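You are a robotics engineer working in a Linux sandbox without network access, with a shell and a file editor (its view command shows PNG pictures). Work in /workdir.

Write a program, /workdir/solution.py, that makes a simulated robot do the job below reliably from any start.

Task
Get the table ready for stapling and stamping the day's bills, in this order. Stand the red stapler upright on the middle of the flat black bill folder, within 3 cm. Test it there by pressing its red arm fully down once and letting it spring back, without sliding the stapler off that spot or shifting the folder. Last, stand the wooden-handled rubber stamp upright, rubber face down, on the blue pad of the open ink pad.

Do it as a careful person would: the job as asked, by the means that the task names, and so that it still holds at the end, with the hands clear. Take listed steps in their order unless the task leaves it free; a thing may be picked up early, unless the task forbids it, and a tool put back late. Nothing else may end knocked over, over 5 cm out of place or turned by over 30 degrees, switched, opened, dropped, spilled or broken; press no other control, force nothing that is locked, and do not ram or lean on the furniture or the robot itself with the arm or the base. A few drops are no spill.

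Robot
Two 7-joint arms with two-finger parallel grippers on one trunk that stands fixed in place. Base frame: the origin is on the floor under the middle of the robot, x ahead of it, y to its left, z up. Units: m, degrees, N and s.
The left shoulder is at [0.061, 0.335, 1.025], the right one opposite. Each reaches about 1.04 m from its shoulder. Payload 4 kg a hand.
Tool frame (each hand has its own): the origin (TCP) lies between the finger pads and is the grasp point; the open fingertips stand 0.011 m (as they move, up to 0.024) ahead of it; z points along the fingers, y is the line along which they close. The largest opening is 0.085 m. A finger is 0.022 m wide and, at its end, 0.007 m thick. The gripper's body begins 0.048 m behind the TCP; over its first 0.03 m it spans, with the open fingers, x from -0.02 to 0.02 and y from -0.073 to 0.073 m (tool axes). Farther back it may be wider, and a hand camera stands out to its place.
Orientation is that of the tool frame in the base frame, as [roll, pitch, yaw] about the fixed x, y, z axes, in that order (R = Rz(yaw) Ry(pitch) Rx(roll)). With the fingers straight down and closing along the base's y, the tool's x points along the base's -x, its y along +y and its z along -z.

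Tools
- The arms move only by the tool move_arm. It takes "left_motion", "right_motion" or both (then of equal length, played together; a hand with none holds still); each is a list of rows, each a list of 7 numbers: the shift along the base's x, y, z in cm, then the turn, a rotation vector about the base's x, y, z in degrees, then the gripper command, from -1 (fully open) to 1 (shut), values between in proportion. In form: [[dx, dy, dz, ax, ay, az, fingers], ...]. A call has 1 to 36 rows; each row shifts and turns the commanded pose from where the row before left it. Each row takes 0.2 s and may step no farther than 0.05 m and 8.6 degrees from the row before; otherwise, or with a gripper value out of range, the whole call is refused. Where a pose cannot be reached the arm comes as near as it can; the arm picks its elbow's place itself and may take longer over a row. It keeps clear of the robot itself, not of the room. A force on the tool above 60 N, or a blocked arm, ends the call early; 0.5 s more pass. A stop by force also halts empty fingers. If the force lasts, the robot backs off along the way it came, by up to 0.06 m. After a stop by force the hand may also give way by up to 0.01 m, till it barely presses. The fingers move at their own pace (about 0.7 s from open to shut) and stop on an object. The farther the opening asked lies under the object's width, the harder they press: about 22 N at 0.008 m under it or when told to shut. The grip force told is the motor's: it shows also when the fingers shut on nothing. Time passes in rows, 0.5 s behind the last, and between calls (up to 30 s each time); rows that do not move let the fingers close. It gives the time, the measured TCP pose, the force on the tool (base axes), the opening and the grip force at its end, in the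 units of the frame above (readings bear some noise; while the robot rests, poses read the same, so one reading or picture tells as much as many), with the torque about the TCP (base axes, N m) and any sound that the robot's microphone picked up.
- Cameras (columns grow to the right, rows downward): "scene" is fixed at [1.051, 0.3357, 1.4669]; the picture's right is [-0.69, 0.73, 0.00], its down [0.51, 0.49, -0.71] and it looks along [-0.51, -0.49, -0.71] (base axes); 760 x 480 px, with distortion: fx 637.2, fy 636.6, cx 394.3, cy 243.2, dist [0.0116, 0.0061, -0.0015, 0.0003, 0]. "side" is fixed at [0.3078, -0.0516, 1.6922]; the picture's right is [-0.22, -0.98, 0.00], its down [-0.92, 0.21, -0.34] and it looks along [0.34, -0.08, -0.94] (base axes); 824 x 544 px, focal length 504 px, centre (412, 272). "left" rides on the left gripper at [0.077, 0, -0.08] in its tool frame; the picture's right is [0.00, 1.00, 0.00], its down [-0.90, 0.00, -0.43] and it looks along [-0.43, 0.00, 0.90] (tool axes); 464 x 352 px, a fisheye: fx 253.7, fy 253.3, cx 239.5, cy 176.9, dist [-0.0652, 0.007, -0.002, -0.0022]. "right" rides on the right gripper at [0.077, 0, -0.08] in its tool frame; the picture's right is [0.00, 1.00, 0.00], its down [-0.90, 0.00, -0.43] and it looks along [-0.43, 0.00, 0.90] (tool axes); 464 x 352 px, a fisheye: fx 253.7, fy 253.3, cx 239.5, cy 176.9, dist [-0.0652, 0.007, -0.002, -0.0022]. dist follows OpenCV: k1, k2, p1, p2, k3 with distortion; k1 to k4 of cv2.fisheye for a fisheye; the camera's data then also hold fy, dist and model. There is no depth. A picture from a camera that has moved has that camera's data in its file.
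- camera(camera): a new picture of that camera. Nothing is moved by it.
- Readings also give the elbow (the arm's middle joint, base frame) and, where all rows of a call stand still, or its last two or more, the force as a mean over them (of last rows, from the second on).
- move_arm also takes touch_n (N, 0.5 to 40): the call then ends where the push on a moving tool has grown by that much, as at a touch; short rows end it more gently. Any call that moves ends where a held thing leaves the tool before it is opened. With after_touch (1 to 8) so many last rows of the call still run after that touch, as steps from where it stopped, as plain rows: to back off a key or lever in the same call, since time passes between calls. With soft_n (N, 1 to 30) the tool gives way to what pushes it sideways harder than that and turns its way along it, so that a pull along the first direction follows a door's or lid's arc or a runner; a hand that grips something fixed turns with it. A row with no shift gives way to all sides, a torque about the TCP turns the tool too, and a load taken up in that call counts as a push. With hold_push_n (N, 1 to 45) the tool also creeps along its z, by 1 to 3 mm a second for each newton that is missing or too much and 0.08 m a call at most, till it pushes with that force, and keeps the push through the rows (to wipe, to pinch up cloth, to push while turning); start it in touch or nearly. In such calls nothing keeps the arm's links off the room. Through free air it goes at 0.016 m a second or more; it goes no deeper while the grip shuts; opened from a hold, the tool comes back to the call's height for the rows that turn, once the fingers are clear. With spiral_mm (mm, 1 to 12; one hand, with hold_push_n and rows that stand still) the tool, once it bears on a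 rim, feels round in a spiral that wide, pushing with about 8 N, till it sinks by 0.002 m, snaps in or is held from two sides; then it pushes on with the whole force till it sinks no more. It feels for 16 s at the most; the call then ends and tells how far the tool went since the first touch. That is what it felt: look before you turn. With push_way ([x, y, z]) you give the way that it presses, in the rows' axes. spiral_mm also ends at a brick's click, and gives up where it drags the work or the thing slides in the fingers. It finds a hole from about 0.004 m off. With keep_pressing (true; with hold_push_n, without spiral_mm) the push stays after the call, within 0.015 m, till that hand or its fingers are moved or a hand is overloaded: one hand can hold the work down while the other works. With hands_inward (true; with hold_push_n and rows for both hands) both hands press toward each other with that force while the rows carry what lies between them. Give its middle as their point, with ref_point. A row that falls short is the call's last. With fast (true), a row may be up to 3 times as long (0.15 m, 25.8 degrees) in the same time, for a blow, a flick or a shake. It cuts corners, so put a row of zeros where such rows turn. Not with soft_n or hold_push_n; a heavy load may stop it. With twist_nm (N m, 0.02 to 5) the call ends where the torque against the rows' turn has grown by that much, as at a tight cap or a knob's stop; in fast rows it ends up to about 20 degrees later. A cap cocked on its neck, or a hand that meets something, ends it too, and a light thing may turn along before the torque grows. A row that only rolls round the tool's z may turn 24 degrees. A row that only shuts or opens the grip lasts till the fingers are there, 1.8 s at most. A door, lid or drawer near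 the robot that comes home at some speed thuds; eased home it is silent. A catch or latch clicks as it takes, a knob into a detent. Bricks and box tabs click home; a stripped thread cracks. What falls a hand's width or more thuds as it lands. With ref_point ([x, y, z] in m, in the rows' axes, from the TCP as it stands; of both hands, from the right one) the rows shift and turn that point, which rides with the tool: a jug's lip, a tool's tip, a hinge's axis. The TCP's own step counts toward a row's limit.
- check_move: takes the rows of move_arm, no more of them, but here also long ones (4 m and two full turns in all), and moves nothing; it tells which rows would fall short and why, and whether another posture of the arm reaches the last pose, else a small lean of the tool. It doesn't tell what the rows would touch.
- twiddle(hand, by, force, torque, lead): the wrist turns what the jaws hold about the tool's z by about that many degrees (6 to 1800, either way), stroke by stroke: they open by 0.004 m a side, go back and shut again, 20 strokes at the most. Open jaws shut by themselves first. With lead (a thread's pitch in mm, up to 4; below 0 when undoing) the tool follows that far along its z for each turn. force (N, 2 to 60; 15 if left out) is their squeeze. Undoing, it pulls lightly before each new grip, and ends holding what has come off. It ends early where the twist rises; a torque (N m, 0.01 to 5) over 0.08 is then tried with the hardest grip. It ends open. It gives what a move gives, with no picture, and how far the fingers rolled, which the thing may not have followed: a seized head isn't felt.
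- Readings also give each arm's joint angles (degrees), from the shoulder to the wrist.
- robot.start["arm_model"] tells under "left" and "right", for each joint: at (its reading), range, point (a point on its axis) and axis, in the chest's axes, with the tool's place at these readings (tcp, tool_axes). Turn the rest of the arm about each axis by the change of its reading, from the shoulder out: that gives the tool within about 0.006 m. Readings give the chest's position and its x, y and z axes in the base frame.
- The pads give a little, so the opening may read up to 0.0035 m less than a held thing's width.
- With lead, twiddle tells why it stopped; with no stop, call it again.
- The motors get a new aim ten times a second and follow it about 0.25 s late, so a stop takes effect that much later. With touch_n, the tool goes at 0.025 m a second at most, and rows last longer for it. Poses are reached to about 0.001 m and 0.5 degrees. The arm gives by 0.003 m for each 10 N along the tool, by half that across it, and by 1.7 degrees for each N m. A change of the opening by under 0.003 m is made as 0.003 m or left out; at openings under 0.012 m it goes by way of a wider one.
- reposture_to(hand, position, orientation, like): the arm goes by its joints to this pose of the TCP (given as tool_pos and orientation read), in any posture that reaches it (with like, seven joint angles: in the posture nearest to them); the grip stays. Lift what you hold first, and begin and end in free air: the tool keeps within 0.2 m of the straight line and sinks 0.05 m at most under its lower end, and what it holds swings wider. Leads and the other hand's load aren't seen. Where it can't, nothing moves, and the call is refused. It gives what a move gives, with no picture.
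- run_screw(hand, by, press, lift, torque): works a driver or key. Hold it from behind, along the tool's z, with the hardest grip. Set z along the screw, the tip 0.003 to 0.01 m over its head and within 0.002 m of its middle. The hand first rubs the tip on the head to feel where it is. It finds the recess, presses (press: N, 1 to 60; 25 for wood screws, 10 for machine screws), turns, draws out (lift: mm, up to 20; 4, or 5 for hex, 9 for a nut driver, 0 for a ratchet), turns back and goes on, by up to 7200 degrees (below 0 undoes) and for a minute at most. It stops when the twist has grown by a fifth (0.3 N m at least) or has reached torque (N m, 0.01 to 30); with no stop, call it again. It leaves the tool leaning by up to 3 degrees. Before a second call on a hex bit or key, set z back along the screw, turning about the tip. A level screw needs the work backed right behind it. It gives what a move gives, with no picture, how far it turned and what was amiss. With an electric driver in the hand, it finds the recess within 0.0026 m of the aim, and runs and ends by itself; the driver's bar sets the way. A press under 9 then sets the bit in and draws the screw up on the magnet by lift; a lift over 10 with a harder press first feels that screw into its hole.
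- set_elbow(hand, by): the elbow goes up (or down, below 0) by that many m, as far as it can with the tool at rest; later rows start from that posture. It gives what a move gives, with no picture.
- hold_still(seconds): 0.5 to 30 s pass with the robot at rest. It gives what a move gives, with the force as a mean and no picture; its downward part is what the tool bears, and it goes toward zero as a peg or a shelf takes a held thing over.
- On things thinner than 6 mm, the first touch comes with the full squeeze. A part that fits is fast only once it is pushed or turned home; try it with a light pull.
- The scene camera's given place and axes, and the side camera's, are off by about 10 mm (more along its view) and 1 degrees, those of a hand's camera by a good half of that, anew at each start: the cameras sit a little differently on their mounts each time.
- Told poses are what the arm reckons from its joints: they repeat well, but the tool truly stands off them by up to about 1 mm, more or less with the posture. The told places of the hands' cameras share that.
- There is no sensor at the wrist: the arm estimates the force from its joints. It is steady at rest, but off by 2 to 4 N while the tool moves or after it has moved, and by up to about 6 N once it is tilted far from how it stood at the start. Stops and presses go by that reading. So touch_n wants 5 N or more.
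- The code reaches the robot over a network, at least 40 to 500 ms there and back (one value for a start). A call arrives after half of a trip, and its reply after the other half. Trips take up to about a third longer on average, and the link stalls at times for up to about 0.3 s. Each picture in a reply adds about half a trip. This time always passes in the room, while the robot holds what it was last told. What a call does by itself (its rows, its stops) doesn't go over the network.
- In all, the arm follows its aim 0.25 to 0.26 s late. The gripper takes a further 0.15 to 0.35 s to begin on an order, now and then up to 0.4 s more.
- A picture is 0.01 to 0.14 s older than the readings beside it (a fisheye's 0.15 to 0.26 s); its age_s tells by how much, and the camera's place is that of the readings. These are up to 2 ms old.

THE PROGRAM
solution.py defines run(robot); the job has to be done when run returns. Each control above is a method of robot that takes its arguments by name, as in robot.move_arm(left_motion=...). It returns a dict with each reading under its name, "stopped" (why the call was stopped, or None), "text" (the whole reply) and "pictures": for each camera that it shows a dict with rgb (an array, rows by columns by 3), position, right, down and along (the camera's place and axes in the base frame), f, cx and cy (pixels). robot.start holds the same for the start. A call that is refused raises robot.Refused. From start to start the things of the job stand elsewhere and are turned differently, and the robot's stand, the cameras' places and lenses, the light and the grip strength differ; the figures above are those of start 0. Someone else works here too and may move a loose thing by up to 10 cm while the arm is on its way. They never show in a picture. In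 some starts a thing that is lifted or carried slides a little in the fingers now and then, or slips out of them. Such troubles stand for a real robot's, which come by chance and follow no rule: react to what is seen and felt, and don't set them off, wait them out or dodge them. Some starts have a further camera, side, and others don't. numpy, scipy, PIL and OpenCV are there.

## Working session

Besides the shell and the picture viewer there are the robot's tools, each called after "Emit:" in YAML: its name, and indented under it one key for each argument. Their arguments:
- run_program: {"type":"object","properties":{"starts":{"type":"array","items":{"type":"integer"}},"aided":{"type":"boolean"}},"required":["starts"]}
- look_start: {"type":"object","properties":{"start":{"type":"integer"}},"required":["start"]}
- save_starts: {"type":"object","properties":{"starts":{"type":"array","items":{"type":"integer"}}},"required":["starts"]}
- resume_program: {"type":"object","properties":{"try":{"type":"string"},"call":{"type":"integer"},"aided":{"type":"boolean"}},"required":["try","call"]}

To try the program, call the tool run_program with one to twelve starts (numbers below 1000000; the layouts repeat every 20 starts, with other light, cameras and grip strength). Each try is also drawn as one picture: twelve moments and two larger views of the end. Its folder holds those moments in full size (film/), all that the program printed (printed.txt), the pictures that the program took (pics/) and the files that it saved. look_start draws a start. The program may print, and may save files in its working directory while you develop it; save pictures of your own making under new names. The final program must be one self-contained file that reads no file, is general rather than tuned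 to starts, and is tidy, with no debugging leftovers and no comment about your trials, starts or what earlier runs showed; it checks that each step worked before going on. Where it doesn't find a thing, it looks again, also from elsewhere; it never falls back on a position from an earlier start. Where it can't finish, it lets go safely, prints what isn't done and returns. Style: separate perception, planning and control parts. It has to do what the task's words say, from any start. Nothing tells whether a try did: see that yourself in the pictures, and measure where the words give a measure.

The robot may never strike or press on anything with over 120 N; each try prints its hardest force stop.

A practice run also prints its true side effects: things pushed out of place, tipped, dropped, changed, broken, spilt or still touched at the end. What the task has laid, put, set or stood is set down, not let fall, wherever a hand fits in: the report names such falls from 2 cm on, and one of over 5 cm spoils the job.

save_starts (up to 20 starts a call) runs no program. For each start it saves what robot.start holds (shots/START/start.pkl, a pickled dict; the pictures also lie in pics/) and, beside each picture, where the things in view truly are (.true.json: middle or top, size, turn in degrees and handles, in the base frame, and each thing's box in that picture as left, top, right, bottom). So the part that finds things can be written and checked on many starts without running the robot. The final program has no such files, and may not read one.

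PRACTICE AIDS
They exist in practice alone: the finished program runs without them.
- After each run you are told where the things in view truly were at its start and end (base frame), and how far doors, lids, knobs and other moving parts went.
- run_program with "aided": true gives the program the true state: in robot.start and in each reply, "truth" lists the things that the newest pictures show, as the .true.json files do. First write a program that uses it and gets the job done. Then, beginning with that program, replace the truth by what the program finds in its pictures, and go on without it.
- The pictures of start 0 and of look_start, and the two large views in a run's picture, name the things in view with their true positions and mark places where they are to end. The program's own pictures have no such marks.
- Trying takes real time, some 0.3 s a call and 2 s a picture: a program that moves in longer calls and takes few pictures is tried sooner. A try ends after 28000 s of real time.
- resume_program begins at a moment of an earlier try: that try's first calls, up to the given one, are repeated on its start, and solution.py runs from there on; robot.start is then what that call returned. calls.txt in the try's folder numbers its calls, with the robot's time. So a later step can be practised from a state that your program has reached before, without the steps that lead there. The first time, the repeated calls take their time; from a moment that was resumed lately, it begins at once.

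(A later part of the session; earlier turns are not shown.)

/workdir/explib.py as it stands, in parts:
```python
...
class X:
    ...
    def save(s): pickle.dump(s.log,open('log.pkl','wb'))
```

```bash
cd /workdir && sed -n 1421,1817p solution.py
```

```text
    def view(self, mount):
        picture = self.robot.camera(camera=self.side)["pictures"][self.side]
        return View(picture, mount, self.pose, self.opening)

    def lower_onto(self, place):
        """Lower the held thing until it stands: at about the tool pose `place`, or sooner if it has slid down."""
        if not (self.feel_toward(shift(z=0.012) @ place, 0.004, force=7.0)
                or self.feel_toward(shift(z=-0.022) @ place, 0.002, force=5.0)):
            raise Setback("the thing met nothing to stand on")

    def lower_to_rest(self):
        """Lower whatever is still in the fingers until it stands on what lies below."""
        if self.opening > 0.01:
            self.feel_toward(shift(z=TABLE_HEIGHT + 0.03 - self.pose[2, 3]) @ self.pose, 0.003)

    def let_go(self):
        if self.asked_opening < SNUG_OPENING:
            self.set_opening(APPROACH_OPENING)
        self.follow(path_through([self.pose, backed(self.pose)], 0.015))
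        self.set_opening(OPEN)

    def press_stapler(self, stapler, touch):
        """Push the stapler's arm down till it bottoms out, then let it up.

        `touch` is the tool pose at which the fingers should meet the arm.  The hand follows the arm's
        arc and yields sideways, so that nothing slides.  Gives the share of the stroke that was made.
        """
        lever = STAPLER_PRESS_SPOT - STAPLER_HINGE
        arc = stapler[:3, :3] @ (apply(turn("y", STAPLER_STROKE), lever) - lever)
        stroke, stride = -arc[2], 0.003
        if self.feel_toward(shift(z=0.004) @ touch, 0.01):
            raise Setback("the fingers met something above the stapler")
        self.nudge(np.zeros(3))
        idle_force, ordered, push = self.force, np.zeros(3), np.zeros(3)
        depths = [touch[2, 3] - self.pose[2, 3]] * 3
        while depths[-1] < stroke + 0.008 and push[2] < 53 and len(depths) < 40:
            give = np.clip(SIDEWAYS_YIELD * push[:2], -0.0015, 0.0015)
            sideways = (depths[-1] - depths[-2]) * arc[:2] / stroke + give
            step = np.r_[sideways * (depths[-1] > -0.002), -stride]
            stopped = self.nudge(step)
            ordered, push = ordered + step, self.force - idle_force
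            depths.append(touch[2, 3] - self.pose[2, 3])
            if stopped or (depths[-1] > 0.6 * stroke and depths[-1] - depths[-3] < 0.25 * stride):
                break
        self._play([np.r_[-ordered / 10, 0, 0, 0]] * 10)
        self.follow(path_through([self.pose, backed(touch)], 0.015))
        return depths[-1] / stroke

    def draw_along(self, touch, offsets):
        """Bear lightly on a thing near the tool pose `touch`, and draw the fingertips along some offsets."""
        if not self.feel_toward(shift(z=-0.008) @ touch, 0.004) or self.pose[2, 3] > touch[2, 3] + 0.008:
            raise Setback("the fingertips did not meet the thing where it was seen")
        start = shift(z=-0.003) @ self.pose
        self.follow([shift(*offset) @ start for offset in offsets])
        self.follow(path_through([self.pose, backed(self.pose)], 0.015))


# =============================================================================
# The job
# =============================================================================

OVERVIEW_POINTS = ((0.6, 0.0), (0.65, -0.08), (0.45, -0.05), (0.8, 0.0), (0.6, 0.2), (0.55, -0.2))


class Job:
    """Runs the steps in order, checks each, and takes a step up again after a setback."""

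    def __init__(self, robot):
        self.robot = robot
        self.scene = Scene()
        self.planner = Planner(self.scene)
        self.hands = [Hand(robot, side) for side in ("left", "right")]      # the working hand comes first
        self.parked = set()
        self.load = None            # the kind in the working hand, with its pose in the tool frame
        self.begun = set()          # kinds that a hand has set out to pick up
        self.disturbed = set()      # kinds that may have tipped over
        self.set_by_hand = set()    # kinds that were set down, not dropped, when last let go
        self.stapler_tested = False

    @property
    def hand(self):
        return self.hands[0]

    # ---- moving about ----

    def go(self, move, purpose):
        if move is None:
            raise Setback(f"there is no clear way {purpose}")
        self.hand.follow(move.path)

    def work_with(self, side):
        """Make a hand the working one and move the other out of its way."""
        self.hands.sort(key=lambda hand: hand.side != side)
        idle = self.hands[1]
        if idle.side not in self.parked and not self.park(idle):
            raise Setback(f"the {idle.side} hand can't get out of the way")
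        self.parked = {idle.side}

    def park(self, hand):
        """Move a hand up and aside, with its elbow raised if need be.  Gives whether there was a way."""
        move = self.planner.park(hand.state)
        if move is None:
            hand.raise_elbow()
            move = self.planner.park(hand.state)
        if move is not None:
            hand.follow(move.path)
        return move is not None

    # ---- looking ----

    def look(self):
        view = self.hand.view(self.scene.mounts[self.hand.side])
        return self.scene.update(view, self.hand.side, tipped=self.disturbed)

    def study(self, kind, sides=1):
        """Look at a thing from above, from one side or from two, and search the table if it isn't there."""
        headings, misses = [], 0
        while misses < 4 and len(headings) < 7:
            if kind not in self.scene.things or misses == 2:
                self.search_table([kind])
            distance = 0.18 if headings and not misses and kind is not FOLDER else 0.24
            move = self.planner.viewpoint(self.hand.state, self.scene.things[kind].pose[:3, 3], distance, headings[-2:])
            self.go(move, f"to look at the {kind.name}")
            headings.append(heading(self.hand.pose))
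            if not self.look()[kind]:
                misses += 1
            elif sides == 1 or self.scene.seen_from_two_sides(self.scene.things[kind], self.hand.side):
                return
        raise Setback(f"the {kind.name} is not clearly seen")

    def search_table(self, kinds, views=()):
        """Find things anew, with the fixed cameras and with the working hand high over the table."""
        views, headings = [*views, *self.fixed_views()], []
        for x, y in OVERVIEW_POINTS:
            move = self.planner.overview(self.hand.state, np.array([x, y, TABLE_HEIGHT]), headings[-1:])
            if move is None:
                continue
            self.hand.follow(move.path)
            headings.append(heading(self.hand.pose))
            views.append(self.hand.view(self.scene.mounts[self.hand.side]))
            if len(headings) > 1:
                self.scene.survey(views, kinds, tipped=bool(self.disturbed))
                kinds = [kind for kind in kinds if kind not in self.scene.things]
                if not any(kind in JOB_KINDS for kind in kinds):
                    return
        raise Setback("the " + " and the ".join(kind.name for kind in kinds if kind in JOB_KINDS) + " can't be found")

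    def fixed_views(self):
        names = [name for name in self.robot.start["pictures"] if name not in self.scene.mounts]
        return [View(self.robot.camera(camera=name)["pictures"][name]) for name in names]

    def survey_table(self):
        """Lift both hands above everything and find all things."""
        for hand in self.hands:
            top = raised(hand.pose, SAFE_HEIGHT)
            hand.follow(path_through([hand.pose, hand.arm.drawn_in(top, 1.5 * max(0.0, 0.03 - hand.arm.slack(top)))]))
        views = [hand.view(self.scene.mounts[hand.side]) for hand in self.hands]
        for hand in self.hands:
            self.attempt(hand.unwind_shoulder)
        self.work_with(self.hand.side)
        self.search_table((TREE, DISPENSER) + JOB_KINDS, views)

    # ---- picking and placing ----

    def plan_transfer(self, kind, base):
        """A grip that brings the thing onto its base, or else to a spot from where it can be taken anew."""
        states = [hand.state for hand in self.hands]
        for goals in chain([self.planner.goals(kind, base)], self.waypoints(kind, base)):
            for grips in GRIP_SETS[kind]:
                grip, approach = self.planner.transfer(states, kind, grips, goals)
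                if grip is not None:
                    return grip, approach
        raise Setback(f"no hand can reach the {kind.name}")

    def waypoints(self, kind, base):
        place = (self.scene.things[kind].pose[:3, 3] + self.scene.things[base].pose[:3, 3]) / 2
        return self.planner.spare_spots(kind, place - [0.1, 0, 0])

    def hover(self, approach, kind):
        """Make a move toward a thing and look at it.  Gives whether it is still where it was."""
        planned = self.scene.things[kind].pose
        self.go(approach, f"to the {kind.name}")
        gone = self.look()[kind] is False
        found = self.scene.things[kind].pose
        return not gone and apart(planned, found) < 0.012 and swing(planned, found) < 8

    def point_at_stapler(self, plan):
        """Hover over the stapler with shut fingers, as `plan` has it.  Gives the tool pose at which they touch it."""
        if plan(self.hand.state)[0] is None and plan(self.hands[1].state)[0] is not None:
            self.work_with(self.hands[1].side)
            self.study(STAPLER, sides=2)
        planned = self.scene.things[STAPLER].pose
        approach, touch = plan(self.hand.state)
        if not self.hover(approach, STAPLER):
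            raise Setback("the stapler is not where it was seen")
        self.hand.set_opening(0.0)
        return self.scene.things[STAPLER].pose @ np.linalg.inv(planned) @ touch

    def roll_stapler_up(self):
        """Roll a stapler that lies on its side back onto its base."""
        self.study(STAPLER, sides=2)
        if self.scene.things[STAPLER].lying:
            touch = self.point_at_stapler(self.planner.roll_up)
            self.hand.draw_along(touch, rolling_arc(self.scene.things[STAPLER].pose))
            self.hand.set_opening(OPEN)
            self.study(STAPLER)
        if self.scene.things[STAPLER].lying:
            raise Setback("the stapler still lies on its side")

    def hover_over(self, kind, base):
        """Bring the best hand over a thing, following it if it gets moved.  Gives the grip."""
        studied = set()
        for _ in range(7):
            if kind is STAPLER and self.scene.things[kind].lying:
                self.roll_stapler_up()
            grip, approach = self.plan_transfer(kind, base)
            side = approach.end.arm.side
            self.work_with(side)
            if side not in studied:
                studied.add(side)
                self.study(base)
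            elif self.scene.seen_from_two_sides(self.scene.things[kind], side) and self.hover(approach, kind):
                return grip
            self.study(kind, sides=2)
        raise Setback(f"the {kind.name} does not stay where it was seen")

    def pick_up(self, kind, base):
        grip = self.hover_over(kind, base)
        hand, thing = self.hand, self.scene.things[kind]
        target = thing.pose @ grip.reach
        hand.set_opening(grip.opening)
        hand.follow(path_through([hand.pose, backed(target)]))
        self.disturbed.add(kind)
        if hand.feel_toward(target, 0.005):
            raise Setback(f"the fingers met something on the way to the {kind.name}")
        if not is_in_place(hand.view(self.scene.mounts[hand.side]), thing):
            raise Setback(f"the {kind.name} is not between the fingers")
        hand.set_opening(0.0)
        if not hand.holds(kind):
            raise Setback(f"the grip on the {kind.name} is {1000 * hand.opening:.0f} mm wide")
        self.load = kind, np.linalg.inv(grip.hold)
        self.set_by_hand.discard(kind)
        self.go(self.planner.lift(hand.state, *self.load), f"to lift the {kind.name}")

    def check_load(self):
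        """See how the held thing sits in the fingers now.  Gives what the picture tells of the other things."""
        (kind, held), hand = self.load, self.hand
        if not hand.holds(kind):
            raise Setback(f"the {kind.name} slipped out of the fingers")
        view = hand.view(self.scene.mounts[hand.side])
        thing = self.scene.things[kind] = self.scene.find_in_hand(view, kind, hand.pose @ held)
        self.load = kind, np.linalg.inv(hand.pose) @ thing.pose
        return self.scene.update(view, hand.side, held=kind)

    def bring_to(self, kind, base):
        """Carry the held thing over its base, following the base if it gets moved, and set it down."""
        self.check_load()
        for _ in range(5):
            delivery = self.planner.delivery(self.hand.state, *self.load, self.planner.goals(kind, base))
            if delivery is None:
                return self.set_aside(self.waypoints(kind, base))
            on_base = np.linalg.inv(self.scene.things[base].pose) @ delivery.goal
            self.hand.follow(delivery.carry.path)
            if self.check_load()[base] is False:
                raise Setback(f"the {base.name} is not under the {kind.name}")
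            goal, thing = self.scene.things[base].pose @ on_base, self.scene.things[kind]
            if apart(thing.pose, goal) < 0.008 and swing(thing.pose, goal) < 6:
                return self.set_down(goal)
        raise Setback(f"the {kind.name} does not stay over the {base.name}")

    def set_down(self, goal):
        (kind, held), hand = self.load, self.hand
        place = goal @ np.linalg.inv(held)
        hand.follow(path_through([hand.pose, raised(place, hand.pose[2, 3])], 0.006, 2.0))
        hand.lower_onto(place)
        self.scene.things[kind], self.load = Thing(kind, goal), None
        self.set_by_hand.add(kind)
        hand.let_go()

    def set_aside(self, spot_lists):
        for spots in spot_lists:
            delivery = self.planner.delivery(self.hand.state, *self.load, spots)
            if delivery is not None:
                self.hand.follow(delivery.carry.path)
                self.check_load()
                return self.set_down(delivery.goal)
        raise Setback("there is no clear way to put the thing aside")

    def recover(self):
        """After a setback: put down what is held, open the hand and lift it clear."""
        hand = self.hand
        self.attempt(hand.raise_elbow)
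        if self.load is not None and hand.holds(self.load[0]):
            self.attempt(lambda: self.set_aside(self.planner.spare_spots(self.load[0], hand.pose[:3, 3])))
        if self.load is not None:
            hand.lower_to_rest()
            (kind, held), self.load = self.load, None
            pose = hand.pose @ held
            level = self.scene.level_under(kind, pose[:3, 3])
            self.scene.things[kind] = Thing(kind, shift(*pose[:2, 3], level) @ turn("z", heading(pose)))
        if hand.pose[2, 3] < TABLE_HEIGHT + 0.12:
            hand.let_go()
        hand.set_opening(OPEN)

    # ---- the steps ----

    def stands_on(self, kind, base):
        """Whether the thing was last seen upright and well placed on its base."""
        thing, under = self.scene.things[kind], self.scene.things[base]
        if not thing.upright:
            return False
        if kind is STAPLER:         # before its test, with room to spare
            return apart(thing.pose, under.pose) < (0.025 if self.stapler_tested else 0.018)
        foot = apply(np.linalg.inv(under.pose), thing.boxes()[0].corners())
        return bool((np.abs(foot[:, :2]) < [0.048, 0.029]).all())

    def confirm(self, kind, base):
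        """Look whether the thing stands on its base, and from a second side if it seems not to."""
        verdicts = self.look()
        for wanted in (base, kind):
            if not verdicts[wanted]:
                self.study(wanted)
        if not self.stands_on(kind, base):
            self.study(kind, sides=2)
        return self.stands_on(kind, base)

    def stand(self, kind, base):
        """Pick a thing up and stand it on its base, unless it has been set there already."""
        missing = [wanted for wanted in (kind, base) if wanted not in self.scene.things]
        if missing:
            self.work_with(self.hand.side)
            self.search_table(missing)
        if kind in self.set_by_hand and self.confirm(kind, base):
            return
        if kind in self.begun:
            self.look()
            self.study(kind, sides=2)
        self.begun.add(kind)
        self.pick_up(kind, base)
        self.bring_to(kind, base)
        if not self.confirm(kind, base):
            raise Setback(f"the {kind.name} does not stand well on the {base.name} yet")

    def place_stapler(self):
        self.stand(STAPLER, FOLDER)

    def test_stapler(self):
        self.stand(STAPLER, FOLDER)
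        touch = self.point_at_stapler(self.planner.press)
        if not self.stands_on(STAPLER, FOLDER):
            raise Setback("the stapler has left the middle of the folder")
        share = self.hand.press_stapler(self.scene.things[STAPLER].pose, touch)
        self.hand.set_opening(OPEN)
        if not 0.75 < share < 1.45:
            self.study(STAPLER, sides=2)
            raise Setback(f"the fingers went down by {share:.0%} of the stapler's stroke")
        self.stapler_tested = True

    def place_stamp(self):
        self.stand(STAMP, PAD)

    def withdraw(self):
        if not self.park(self.hand):
            self.hand.follow(path_through([self.hand.pose, shift(z=0.05) @ self.hand.pose]))

    def persist(self, step, tries=7):
        """Try a step until it works, backing off safely after each failure."""
        for _ in range(tries):
            if self.attempt(step):
                return True
            self.attempt(self.recover)
        return False

    @staticmethod
    def attempt(step):
        try:
            step()
            return True
        except (Setback, ArithmeticError, LookupError, ValueError, cv2.error) as setback:
            print(f"Setback: {setback}.")
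            return False

    def run(self):
        steps = [("finding the things", self.survey_table),
                 ("standing the stapler on the folder", self.place_stapler),
                 ("testing the stapler", self.test_stapler),
                 ("checking the stapler's place after the test", self.place_stapler),
                 ("standing the stamp on the ink pad", self.place_stamp),
                 ("checking that the stapler still stands in its place", self.place_stapler)]
        while steps and self.persist(steps[0][1]):
            steps.pop(0)
        self.persist(self.withdraw, tries=2)
        print("Not done: " + "; ".join(name for name, _ in steps) + "." if steps else "The job is done.")


def run(robot):
    Job(robot).run()
```

```bash
cd /workdir && ls runs/030_start176/pics | grep png | tr '\n' ' '; ls runs/030_start176/film; ls dev
```

```text
000_left.png 000_right.png 000_scene.png 000_side.png 003_left.png 004_right.png 007_scene.png 008_side.png 010_left.png 013_left.png 016_left.png 018_left.png 021_left.png 024_left.png 029_left.png 034_left.png 036_left.png 039_left.png 041_left.png 044_left.png 047_left.png 052_left.png 061_left.png 064_left.png 067_left.png 069_left.png 072_left.png 075_left.png 080_left.png 083_left.png 090_left.png 093_left.png 096_left.png 098_left.png 100_left.png 103_left.png 107_left.png 116_left.png 118_left.png 120_left.png 123_left.png 125_left.png 127_left.png 132_left.png 135_left.png 138_left.png 140_left.png 149_left.png 150_left.png 152_left.png 177_left.png 179_left.png 181_left.png 183_left.png 188_left.png 191_left.png 193_left.png 202_left.png 204_left.png 205_left.png 208_left.png 210_left.png 00_0s.png
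01_17s.png
02_53s.png
03_77s.png
04_98s.png
05_116s.png
06_151s.png
07_184s.png
08_220s.png
09_262s.png
10_326s.png
11_374s.png
allviews.py
colours.py
common.py
debug_tail.py
e2.py
ed.py
iktest.py
inplace_data.py
layouts.py
mock_job.py
r161b.py
replay161.py
replay_fallen.py
replay_survey.py
replay_views.py
resume_stamp_tail.py
roll_stats.py
runs.py
shape.py
show_false.py
stamp_data.py
stamp_shape.py
test_detect.py
test_fallen.py
test_inplace.py
test_inplace2.py
test_moved.py
test_plan.py
test_routes.py
test_survey.py
```

```bash
cd /workdir && for d in runs/*; do n=$(grep -c -E "left the tool|slipped" $d/printed.txt 2>/dev/null); [ "$n" != 0 ] && echo "$d $n"; done; ls runs | wc -l
```

```text
runs/002_start2 1
runs/007_start5 1
runs/008_start8 1
runs/011_start13 1
runs/012_start25 1
runs/012_start33 1
runs/013_start26 1
runs/015_start20 2
runs/015_start78 1
runs/016_start13 1
runs/016_start74 1
runs/020_start110 1
runs/020_start111 1
runs/023_start25 2
runs/023_start28 1
runs/023_start32 2
runs/023_start39 1
runs/024_start57 1
runs/025_start112 1
runs/025_start116 1
runs/025_start131 1
runs/026_start151 1
runs/027_start186 1
runs/030_start172 1
runs/030_start176 3
182
```

```bash
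cd /workdir && mkdir -p my && python3 -c "
from PIL import Image, ImageDraw
ns=['029','052','061','080','083','090','107','116','132','135','138','140']
W=Image.new('RGB',(464*4,352*3))
for i,n in enumerate(ns):
    im=Image.open(f'runs/030_start176/pics/{n}_left.png').convert('RGB'); ImageDraw.Draw(im).text((4,4),n,fill=(255,255,0)); W.paste(im,(464*(i%4),352*(i//4)))
W.save('my/slips176.png')"
```

```text
(no output)
```

View /workdir/my/slips176.png

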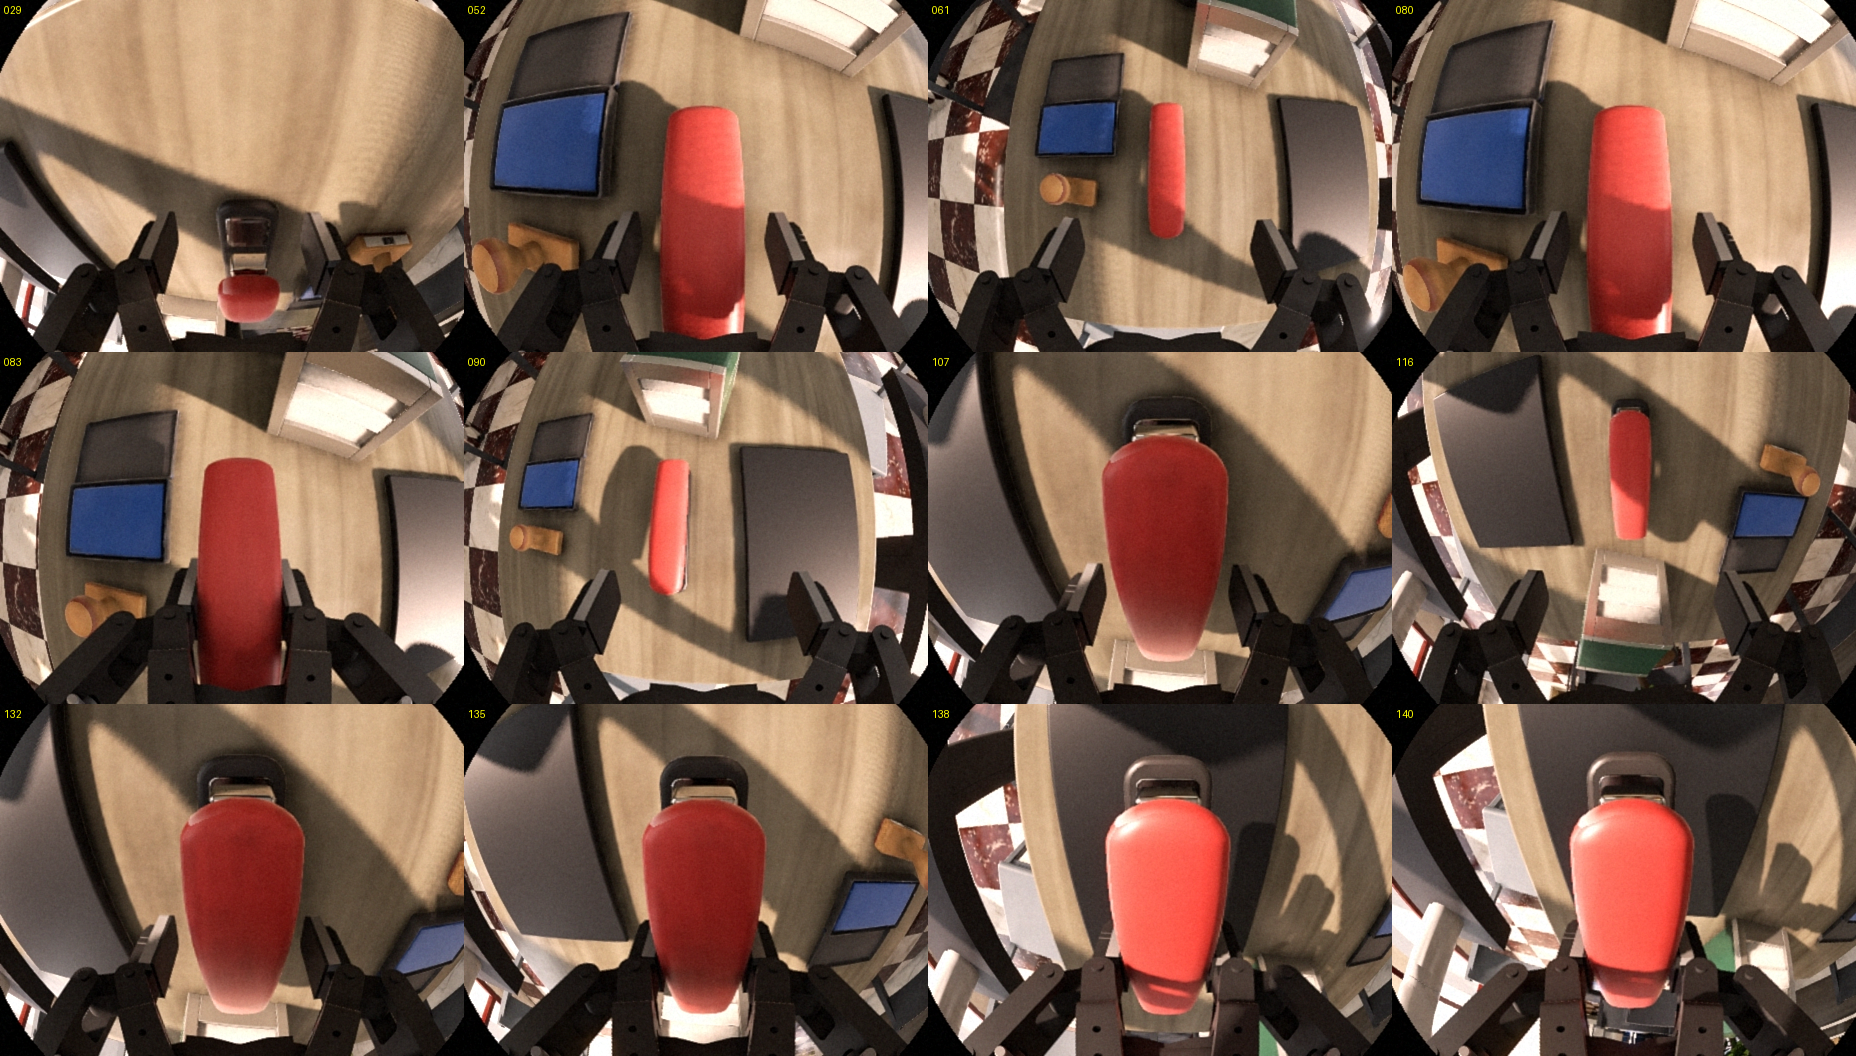

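Emit:
run_program:
  starts: [200,201,202,203,204,205,206,207,208,211,214,219]

```text
start 200: the program ran to its end; ended at 201 s after 94 calls; force stops 0; side effects: none; picture: runs/031_start200/film.png
truly, at the start (base frame, m): stapler middle [0.731, -0.01, 0.766], turned -90.0 degrees; bill folder middle [0.506, -0.1, 0.756], turned -176.0 degrees; stapler arm middle [0.731, -0.012, 0.791], turned to -0.0 degrees (shut 0.0, open 9.0); rubber stamp middle [0.746, -0.123, 0.789], turned -171.0 degrees; ink pad top [0.903, -0.138, 0.764], turned 93.0 degrees; napkin dispenser middle [0.656, -0.285, 0.817], turned 166.0 degrees; small potted tree middle [0.696, -0.405, 0.892], turned 180.0 degrees
truly, at the end (base frame, m): stapler middle [0.508, -0.099, 0.778], turned -86.0 degrees; bill folder middle [0.506, -0.101, 0.756], turned -176.0 degrees; stapler arm middle [0.508, -0.101, 0.803], turned to -0.0 degrees (shut 0.0, open 9.0); rubber stamp middle [0.903, -0.137, 0.803], turned -86.0 degrees; ink pad top [0.903, -0.137, 0.764], turned 93.0 degrees; small potted tree middle [0.696, -0.405, 0.892], turned 180.0 degrees; napkin dispenser middle [0.656, -0.285, 0.817], turned 166.0 degrees
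truly, parts that move: stapler arm turns from 0 (shut) to 9 (open) degrees: -0 at the start, -0 to 9 on the way, -0 at the end
The job is done.

start 201: the program ran to its end; ended at 176 s after 92 calls; force stops 0; side effects: none; picture: runs/031_start201/film.png
truly, at the start (base frame, m): stapler middle [0.684, 0.093, 0.766], turned -45.0 degrees; bill folder middle [0.589, -0.129, 0.756], turned -131.0 degrees; stapler arm middle [0.685, 0.092, 0.791], turned to -0.0 degrees (shut 0.0, open 9.0); rubber stamp middle [0.704, -0.022, 0.789], turned -92.0 degrees; ink pad top [0.892, 0.053, 0.764], turned 144.0 degrees
truly, at the end (base frame, m): stapler middle [0.59, -0.13, 0.778], turned -41.0 degrees; bill folder middle [0.591, -0.131, 0.756], turned -131.0 degrees; stapler arm middle [0.591, -0.131, 0.803], turned to -0.0 degrees (shut 0.0, open 9.0); rubber stamp middle [0.889, 0.052, 0.803], turned -35.0 degrees; ink pad top [0.892, 0.053, 0.764], turned 144.0 degrees
truly, parts that move: stapler arm turns from 0 (shut) to 9 (open) degrees: -0 at the start, -0 to 9 on the way, -0 at the end
The job is done.

start 202: the program ran to its end; ended at 212 s after 108 calls; force stops 0; side effects: none; picture: runs/031_start202/film.png
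truly, at the start (base frame, m): stapler middle [0.626, 0.04, 0.766], turned -90.0 degrees; bill folder middle [0.401, -0.05, 0.756], turned -176.0 degrees; stapler arm middle [0.626, 0.038, 0.791], turned to -0.0 degrees (shut 0.0, open 9.0); rubber stamp middle [0.747, -0.015, 0.789], turned 117.0 degrees; ink pad top [0.746, -0.114, 0.764], turned 180.0 degrees; small potted tree middle [0.591, -0.355, 0.892], turned 180.0 degrees; napkin dispenser middle [0.551, -0.235, 0.817], turned 166.0 degrees; ink pad middle [0.746, -0.15, 0.758], turned 180.0 degrees
truly, at the end (base frame, m): stapler middle [0.403, -0.051, 0.778], turned -116.0 degrees; bill folder middle [0.402, -0.051, 0.756], turned -176.0 degrees; stapler arm middle [0.403, -0.052, 0.803], turned to -0.0 degrees (shut 0.0, open 9.0); rubber stamp middle [0.744, -0.114, 0.803], turned -180.0 degrees; ink pad top [0.746, -0.114, 0.764], turned 180.0 degrees; small potted tree middle [0.591, -0.355, 0.892], turned 180.0 degrees; napkin dispenser middle [0.551, -0.235, 0.817], turned 166.0 degrees
truly, parts that move: stapler arm turns from 0 (shut) to 9 (open) degrees: -0 at the start, -0 to 9 on the way, -0 at the end
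Setback: the stapler is not between the fingers.
The job is done.

start 203: the program ran to its end; ended at 178 s after 92 calls; force stops 0; side effects: none; picture: runs/031_start203/film.png
truly, at the start (base frame, m): stapler middle [0.55, 0.004, 0.766], turned -90.0 degrees; bill folder middle [0.378, -0.112, 0.756], turned 91.0 degrees; stapler arm middle [0.55, 0.002, 0.791], turned to -0.0 degrees (shut 0.0, open 9.0); rubber stamp middle [0.748, -0.083, 0.789], turned -18.0 degrees; ink pad top [0.652, -0.168, 0.764], turned -179.0 degrees; small potted tree middle [0.515, -0.391, 0.892], turned 180.0 degrees; napkin dispenser middle [0.475, -0.271, 0.817], turned 166.0 degrees; ink pad middle [0.653, -0.204, 0.758], turned -179.0 degrees
truly, at the end (base frame, m): stapler middle [0.382, -0.111, 0.778], turned -90.0 degrees; bill folder middle [0.378, -0.113, 0.756], turned 91.0 degrees; stapler arm middle [0.382, -0.112, 0.803], turned to -0.0 degrees (shut 0.0, open 9.0); rubber stamp middle [0.652, -0.168, 0.803], turned 3.0 degrees; ink pad top [0.652, -0.168, 0.764], turned -179.0 degrees; small potted tree middle [0.515, -0.391, 0.892], turned 180.0 degrees; napkin dispenser middle [0.475, -0.271, 0.817], turned 166.0 degrees
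truly, parts that move: stapler arm turns from 0 (shut) to 9 (open) degrees: -0 at the start, -0 to 9 on the way, -0 at the end
The job is done.

start 204: the program ran to its end; ended at 163 s after 92 calls; force stops 0; side effects: none; picture: runs/031_start204/film.png
truly, at the start (base frame, m): stapler middle [0.574, 0.04, 0.766], turned -90.0 degrees; bill folder middle [0.349, -0.05, 0.756], turned -176.0 degrees; stapler arm middle [0.574, 0.039, 0.791], turned to -0.0 degrees (shut 0.0, open 9.0); rubber stamp middle [0.678, -0.023, 0.789], turned -155.0 degrees; ink pad top [0.652, -0.132, 0.764], turned -166.0 degrees; napkin dispenser middle [0.499, -0.235, 0.817], turned 166.0 degrees; small potted tree middle [0.539, -0.355, 0.892], turned -180.0 degrees; ink pad middle [0.661, -0.167, 0.758], turned -166.0 degrees
truly, at the end (base frame, m): stapler middle [0.35, -0.049, 0.778], turned -86.0 degrees; bill folder middle [0.349, -0.05, 0.756], turned -176.0 degrees; stapler arm middle [0.35, -0.05, 0.803], turned to -0.0 degrees (shut 0.0, open 9.0); rubber stamp middle [0.652, -0.131, 0.803], turned -164.0 degrees; ink pad top [0.652, -0.132, 0.764], turned -166.0 degrees; small potted tree middle [0.539, -0.355, 0.892], turned -180.0 degrees; napkin dispenser middle [0.499, -0.235, 0.817], turned 166.0 degrees
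truly, parts that move: stapler arm turns from 0 (shut) to 9 (open) degrees: -0 at the start, -0 to 9 on the way, -0 at the end
The job is done.

start 205: the program ran to its end; ended at 167 s after 89 calls; force stops 0; side effects: none; picture: runs/031_start205/film.png
truly, at the start (base frame, m): stapler middle [0.6, 0.042, 0.766], turned -90.0 degrees; bill folder middle [0.375, -0.048, 0.756], turned -176.0 degrees; stapler arm middle [0.6, 0.041, 0.791], turned to -0.0 degrees (shut 0.0, open 9.0); rubber stamp middle [0.581, -0.099, 0.789], turned 82.0 degrees; ink pad top [0.734, -0.023, 0.764], turned 178.0 degrees; napkin dispenser middle [0.525, -0.233, 0.817], turned 166.0 degrees; small potted tree middle [0.565, -0.353, 0.892], turned -180.0 degrees; ink pad middle [0.733, -0.059, 0.758], turned 178.0 degrees
truly, at the end (base frame, m): stapler middle [0.377, -0.048, 0.778], turned -86.0 degrees; bill folder middle [0.375, -0.048, 0.756], turned -176.0 degrees; stapler arm middle [0.377, -0.049, 0.803], turned to -0.0 degrees (shut 0.0, open 9.0); rubber stamp middle [0.734, -0.021, 0.803], turned 174.0 degrees; ink pad top [0.734, -0.023, 0.764], turned 178.0 degrees; small potted tree middle [0.565, -0.353, 0.892], turned -180.0 degrees; napkin dispenser middle [0.525, -0.233, 0.817], turned 166.0 degrees
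truly, parts that move: stapler arm turns from 0 (shut) to 9 (open) degrees: -0 at the start, -0 to 9 on the way, -0 at the end
The job is done.

start 206: the program ran to its end; ended at 364 s after 149 calls; force stops 0; side effects: none; picture: runs/031_start206/film.png
truly, at the start (base frame, m): stapler middle [0.67, 0.09, 0.766], turned -45.0 degrees; bill folder middle [0.596, -0.201, 0.756], turned 50.0 degrees; stapler arm middle [0.671, 0.089, 0.791], turned to -0.0 degrees (shut 0.0, open 9.0); rubber stamp middle [0.655, -0.008, 0.789], turned -85.0 degrees; ink pad top [0.863, 0.066, 0.764], turned -135.0 degrees; napkin dispenser middle [0.811, -0.158, 0.817], turned -149.0 degrees; small potted tree middle [0.924, -0.214, 0.892], turned -135.0 degrees
truly, at the end (base frame, m): stapler middle [0.597, -0.201, 0.778], turned -40.0 degrees; bill folder middle [0.597, -0.202, 0.756], turned 50.0 degrees; stapler arm middle [0.598, -0.202, 0.803], turned to -0.0 degrees (shut 0.0, open 9.0); rubber stamp middle [0.863, 0.067, 0.803], turned -132.0 degrees; ink pad top [0.863, 0.066, 0.764], turned -135.0 degrees
truly, parts that move: stapler arm turns from 0 (shut) to 9 (open) degrees: -0 at the start, -0 to 9 on the way, -0 at the end
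Setback: the left hand did not finish a move: stopped in row 7 (left hand): the held thing left the tool; the commanded pose is now the measured one.
Setback: the stapler is not between the fingers.
Setback: the stapler is not between the fingers.
The job is done.

start 207: the program ran to its end; ended at 190 s after 91 calls; force stops 0; side effects: none; picture: runs/031_start207/film.png
truly, at the start (base frame, m): stapler middle [0.55, 0.053, 0.766], turned -90.0 degrees; bill folder middle [0.325, -0.037, 0.756], turned -176.0 degrees; stapler arm middle [0.55, 0.051, 0.791], turned to -0.0 degrees (shut 0.0, open 9.0); rubber stamp middle [0.467, -0.032, 0.789], turned 107.0 degrees; ink pad top [0.624, -0.2, 0.764], turned 2.0 degrees; small potted tree middle [0.515, -0.342, 0.892], turned 180.0 degrees; napkin dispenser middle [0.475, -0.222, 0.817], turned 166.0 degrees; ink pad middle [0.623, -0.165, 0.758], turned 2.0 degrees
truly, at the end (base frame, m): stapler middle [0.328, -0.038, 0.778], turned -86.0 degrees; bill folder middle [0.325, -0.038, 0.756], turned -176.0 degrees; stapler arm middle [0.328, -0.039, 0.803], turned to -0.0 degrees (shut 0.0, open 9.0); rubber stamp middle [0.625, -0.199, 0.803], turned -177.0 degrees; ink pad top [0.624, -0.2, 0.764], turned 2.0 degrees; small potted tree middle [0.515, -0.342, 0.892], turned 180.0 degrees; napkin dispenser middle [0.475, -0.222, 0.817], turned 166.0 degrees
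truly, parts that move: stapler arm turns from 0 (shut) to 9 (open) degrees: -0 at the start, -0 to 9 on the way, -0 at the end
The job is done.

start 208: the program ran to its end; ended at 242 s after 133 calls; force stops 0; side effects: none; picture: runs/031_start208/film.png
truly, at the start (base frame, m): stapler middle [0.624, 0.04, 0.766], turned -90.0 degrees; bill folder middle [0.399, -0.05, 0.756], turned -176.0 degrees; stapler arm middle [0.624, 0.038, 0.791], turned to -0.0 degrees (shut 0.0, open 9.0); rubber stamp middle [0.789, -0.017, 0.789], turned -156.0 degrees; ink pad top [0.691, -0.211, 0.764], turned 2.0 degrees; small potted tree middle [0.589, -0.355, 0.892], turned 180.0 degrees; napkin dispenser middle [0.549, -0.235, 0.817], turned 166.0 degrees; ink pad middle [0.69, -0.175, 0.758], turned 2.0 degrees
truly, at the end (base frame, m): stapler middle [0.399, -0.048, 0.778], turned -86.0 degrees; bill folder middle [0.4, -0.051, 0.756], turned -176.0 degrees; stapler arm middle [0.399, -0.049, 0.803], turned to -0.0 degrees (shut 0.0, open 9.0); rubber stamp middle [0.691, -0.209, 0.803], turned -179.0 degrees; ink pad top [0.691, -0.211, 0.764], turned 2.0 degrees; small potted tree middle [0.589, -0.355, 0.892], turned 180.0 degrees; napkin dispenser middle [0.549, -0.235, 0.817], turned 166.0 degrees
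truly, parts that move: stapler arm turns from 0 (shut) to 9 (open) degrees: -0 at the start, -0 to 9 on the way, -0 at the end
Setback: the left hand did not finish a move: stopped in row 9 (left hand): the held thing left the tool; the commanded pose is now the measured one.
Setback: the left hand did not finish a move: stopped in row 9 (left hand): the held thing left the tool; the commanded pose is now the measured one.
The job is done.

start 211: the program ran to its end; ended at 192 s after 94 calls; force stops 0; side effects: none; picture: runs/031_start211/film.png
truly, at the start (base frame, m): stapler middle [0.65, 0.029, 0.766], turned -90.0 degrees; bill folder middle [0.425, -0.061, 0.756], turned -176.0 degrees; stapler arm middle [0.65, 0.027, 0.791], turned to -0.0 degrees (shut 0.0, open 9.0); rubber stamp middle [0.579, -0.033, 0.789], turned 34.0 degrees; ink pad top [0.77, -0.138, 0.764], turned 82.0 degrees; small potted tree middle [0.615, -0.366, 0.892], turned 180.0 degrees; napkin dispenser middle [0.575, -0.246, 0.817], turned 166.0 degrees; ink pad middle [0.734, -0.133, 0.758], turned 82.0 degrees
truly, at the end (base frame, m): stapler middle [0.426, -0.06, 0.778], turned -86.0 degrees; bill folder middle [0.425, -0.062, 0.756], turned -176.0 degrees; stapler arm middle [0.426, -0.061, 0.803], turned to -0.0 degrees (shut 0.0, open 9.0); rubber stamp middle [0.77, -0.14, 0.803], turned 81.0 degrees; ink pad top [0.77, -0.138, 0.764], turned 82.0 degrees; small potted tree middle [0.615, -0.366, 0.892], turned 180.0 degrees; napkin dispenser middle [0.575, -0.246, 0.817], turned 166.0 degrees
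truly, parts that move: stapler arm turns from 0 (shut) to 9 (open) degrees: -0 at the start, -0 to 9 on the way, -0 at the end
The job is done.

start 214: the program ran to its end; ended at 163 s after 95 calls; force stops 0; side effects: none; picture: runs/031_start214/film.png
truly, at the start (base frame, m): stapler middle [0.794, 0.09, 0.766], turned -90.0 degrees; bill folder middle [0.569, 0.0, 0.756], turned -176.0 degrees; stapler arm middle [0.794, 0.088, 0.791], turned to -0.0 degrees (shut 0.0, open 9.0); rubber stamp middle [0.863, 0.036, 0.789], turned 179.0 degrees; ink pad top [0.896, -0.088, 0.764], turned 166.0 degrees; small potted tree middle [0.759, -0.305, 0.892], turned 180.0 degrees; napkin dispenser middle [0.719, -0.185, 0.817], turned 166.0 degrees
truly, at the end (base frame, m): stapler middle [0.57, 0.0, 0.778], turned -86.0 degrees; bill folder middle [0.569, 0.0, 0.756], turned -176.0 degrees; stapler arm middle [0.57, -0.001, 0.803], turned to -0.0 degrees (shut 0.0, open 9.0); rubber stamp middle [0.891, -0.082, 0.803], turned 164.0 degrees; ink pad top [0.896, -0.088, 0.764], turned 166.0 degrees
truly, parts that move: stapler arm turns from 0 (shut) to 9 (open) degrees: -0 at the start, -0 to 9 on the way, -0 at the end
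The job is done.

start 219: the program ran to its end; ended at 193 s after 108 calls; force stops 0; side effects: none; picture: runs/031_start219/film.png
truly, at the start (base frame, m): stapler middle [0.55, -0.016, 0.766], turned -90.0 degrees; bill folder middle [0.325, -0.106, 0.756], turned -176.0 degrees; stapler arm middle [0.55, -0.018, 0.791], turned to -0.0 degrees (shut 0.0, open 9.0); rubber stamp middle [0.638, -0.062, 0.789], turned -158.0 degrees; ink pad top [0.668, -0.209, 0.764], turned 92.0 degrees; small potted tree middle [0.515, -0.411, 0.892], turned 180.0 degrees; napkin dispenser middle [0.475, -0.291, 0.817], turned 166.0 degrees; ink pad middle [0.632, -0.21, 0.758], turned 92.0 degrees
truly, at the end (base frame, m): stapler middle [0.326, -0.106, 0.778], turned -116.0 degrees; bill folder middle [0.325, -0.106, 0.756], turned -176.0 degrees; stapler arm middle [0.325, -0.108, 0.803], turned to -0.0 degrees (shut 0.0, open 9.0); rubber stamp middle [0.669, -0.208, 0.803], turned -100.0 degrees; ink pad top [0.668, -0.209, 0.764], turned 92.0 degrees; small potted tree middle [0.515, -0.411, 0.892], turned 180.0 degrees; napkin dispenser middle [0.475, -0.291, 0.817], turned 166.0 degrees
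truly, parts that move: stapler arm turns from 0 (shut) to 9 (open) degrees: -0 at the start, -0 to 9 on the way, -0 at the end
Setback: the stapler is not between the fingers.
The job is done.
```

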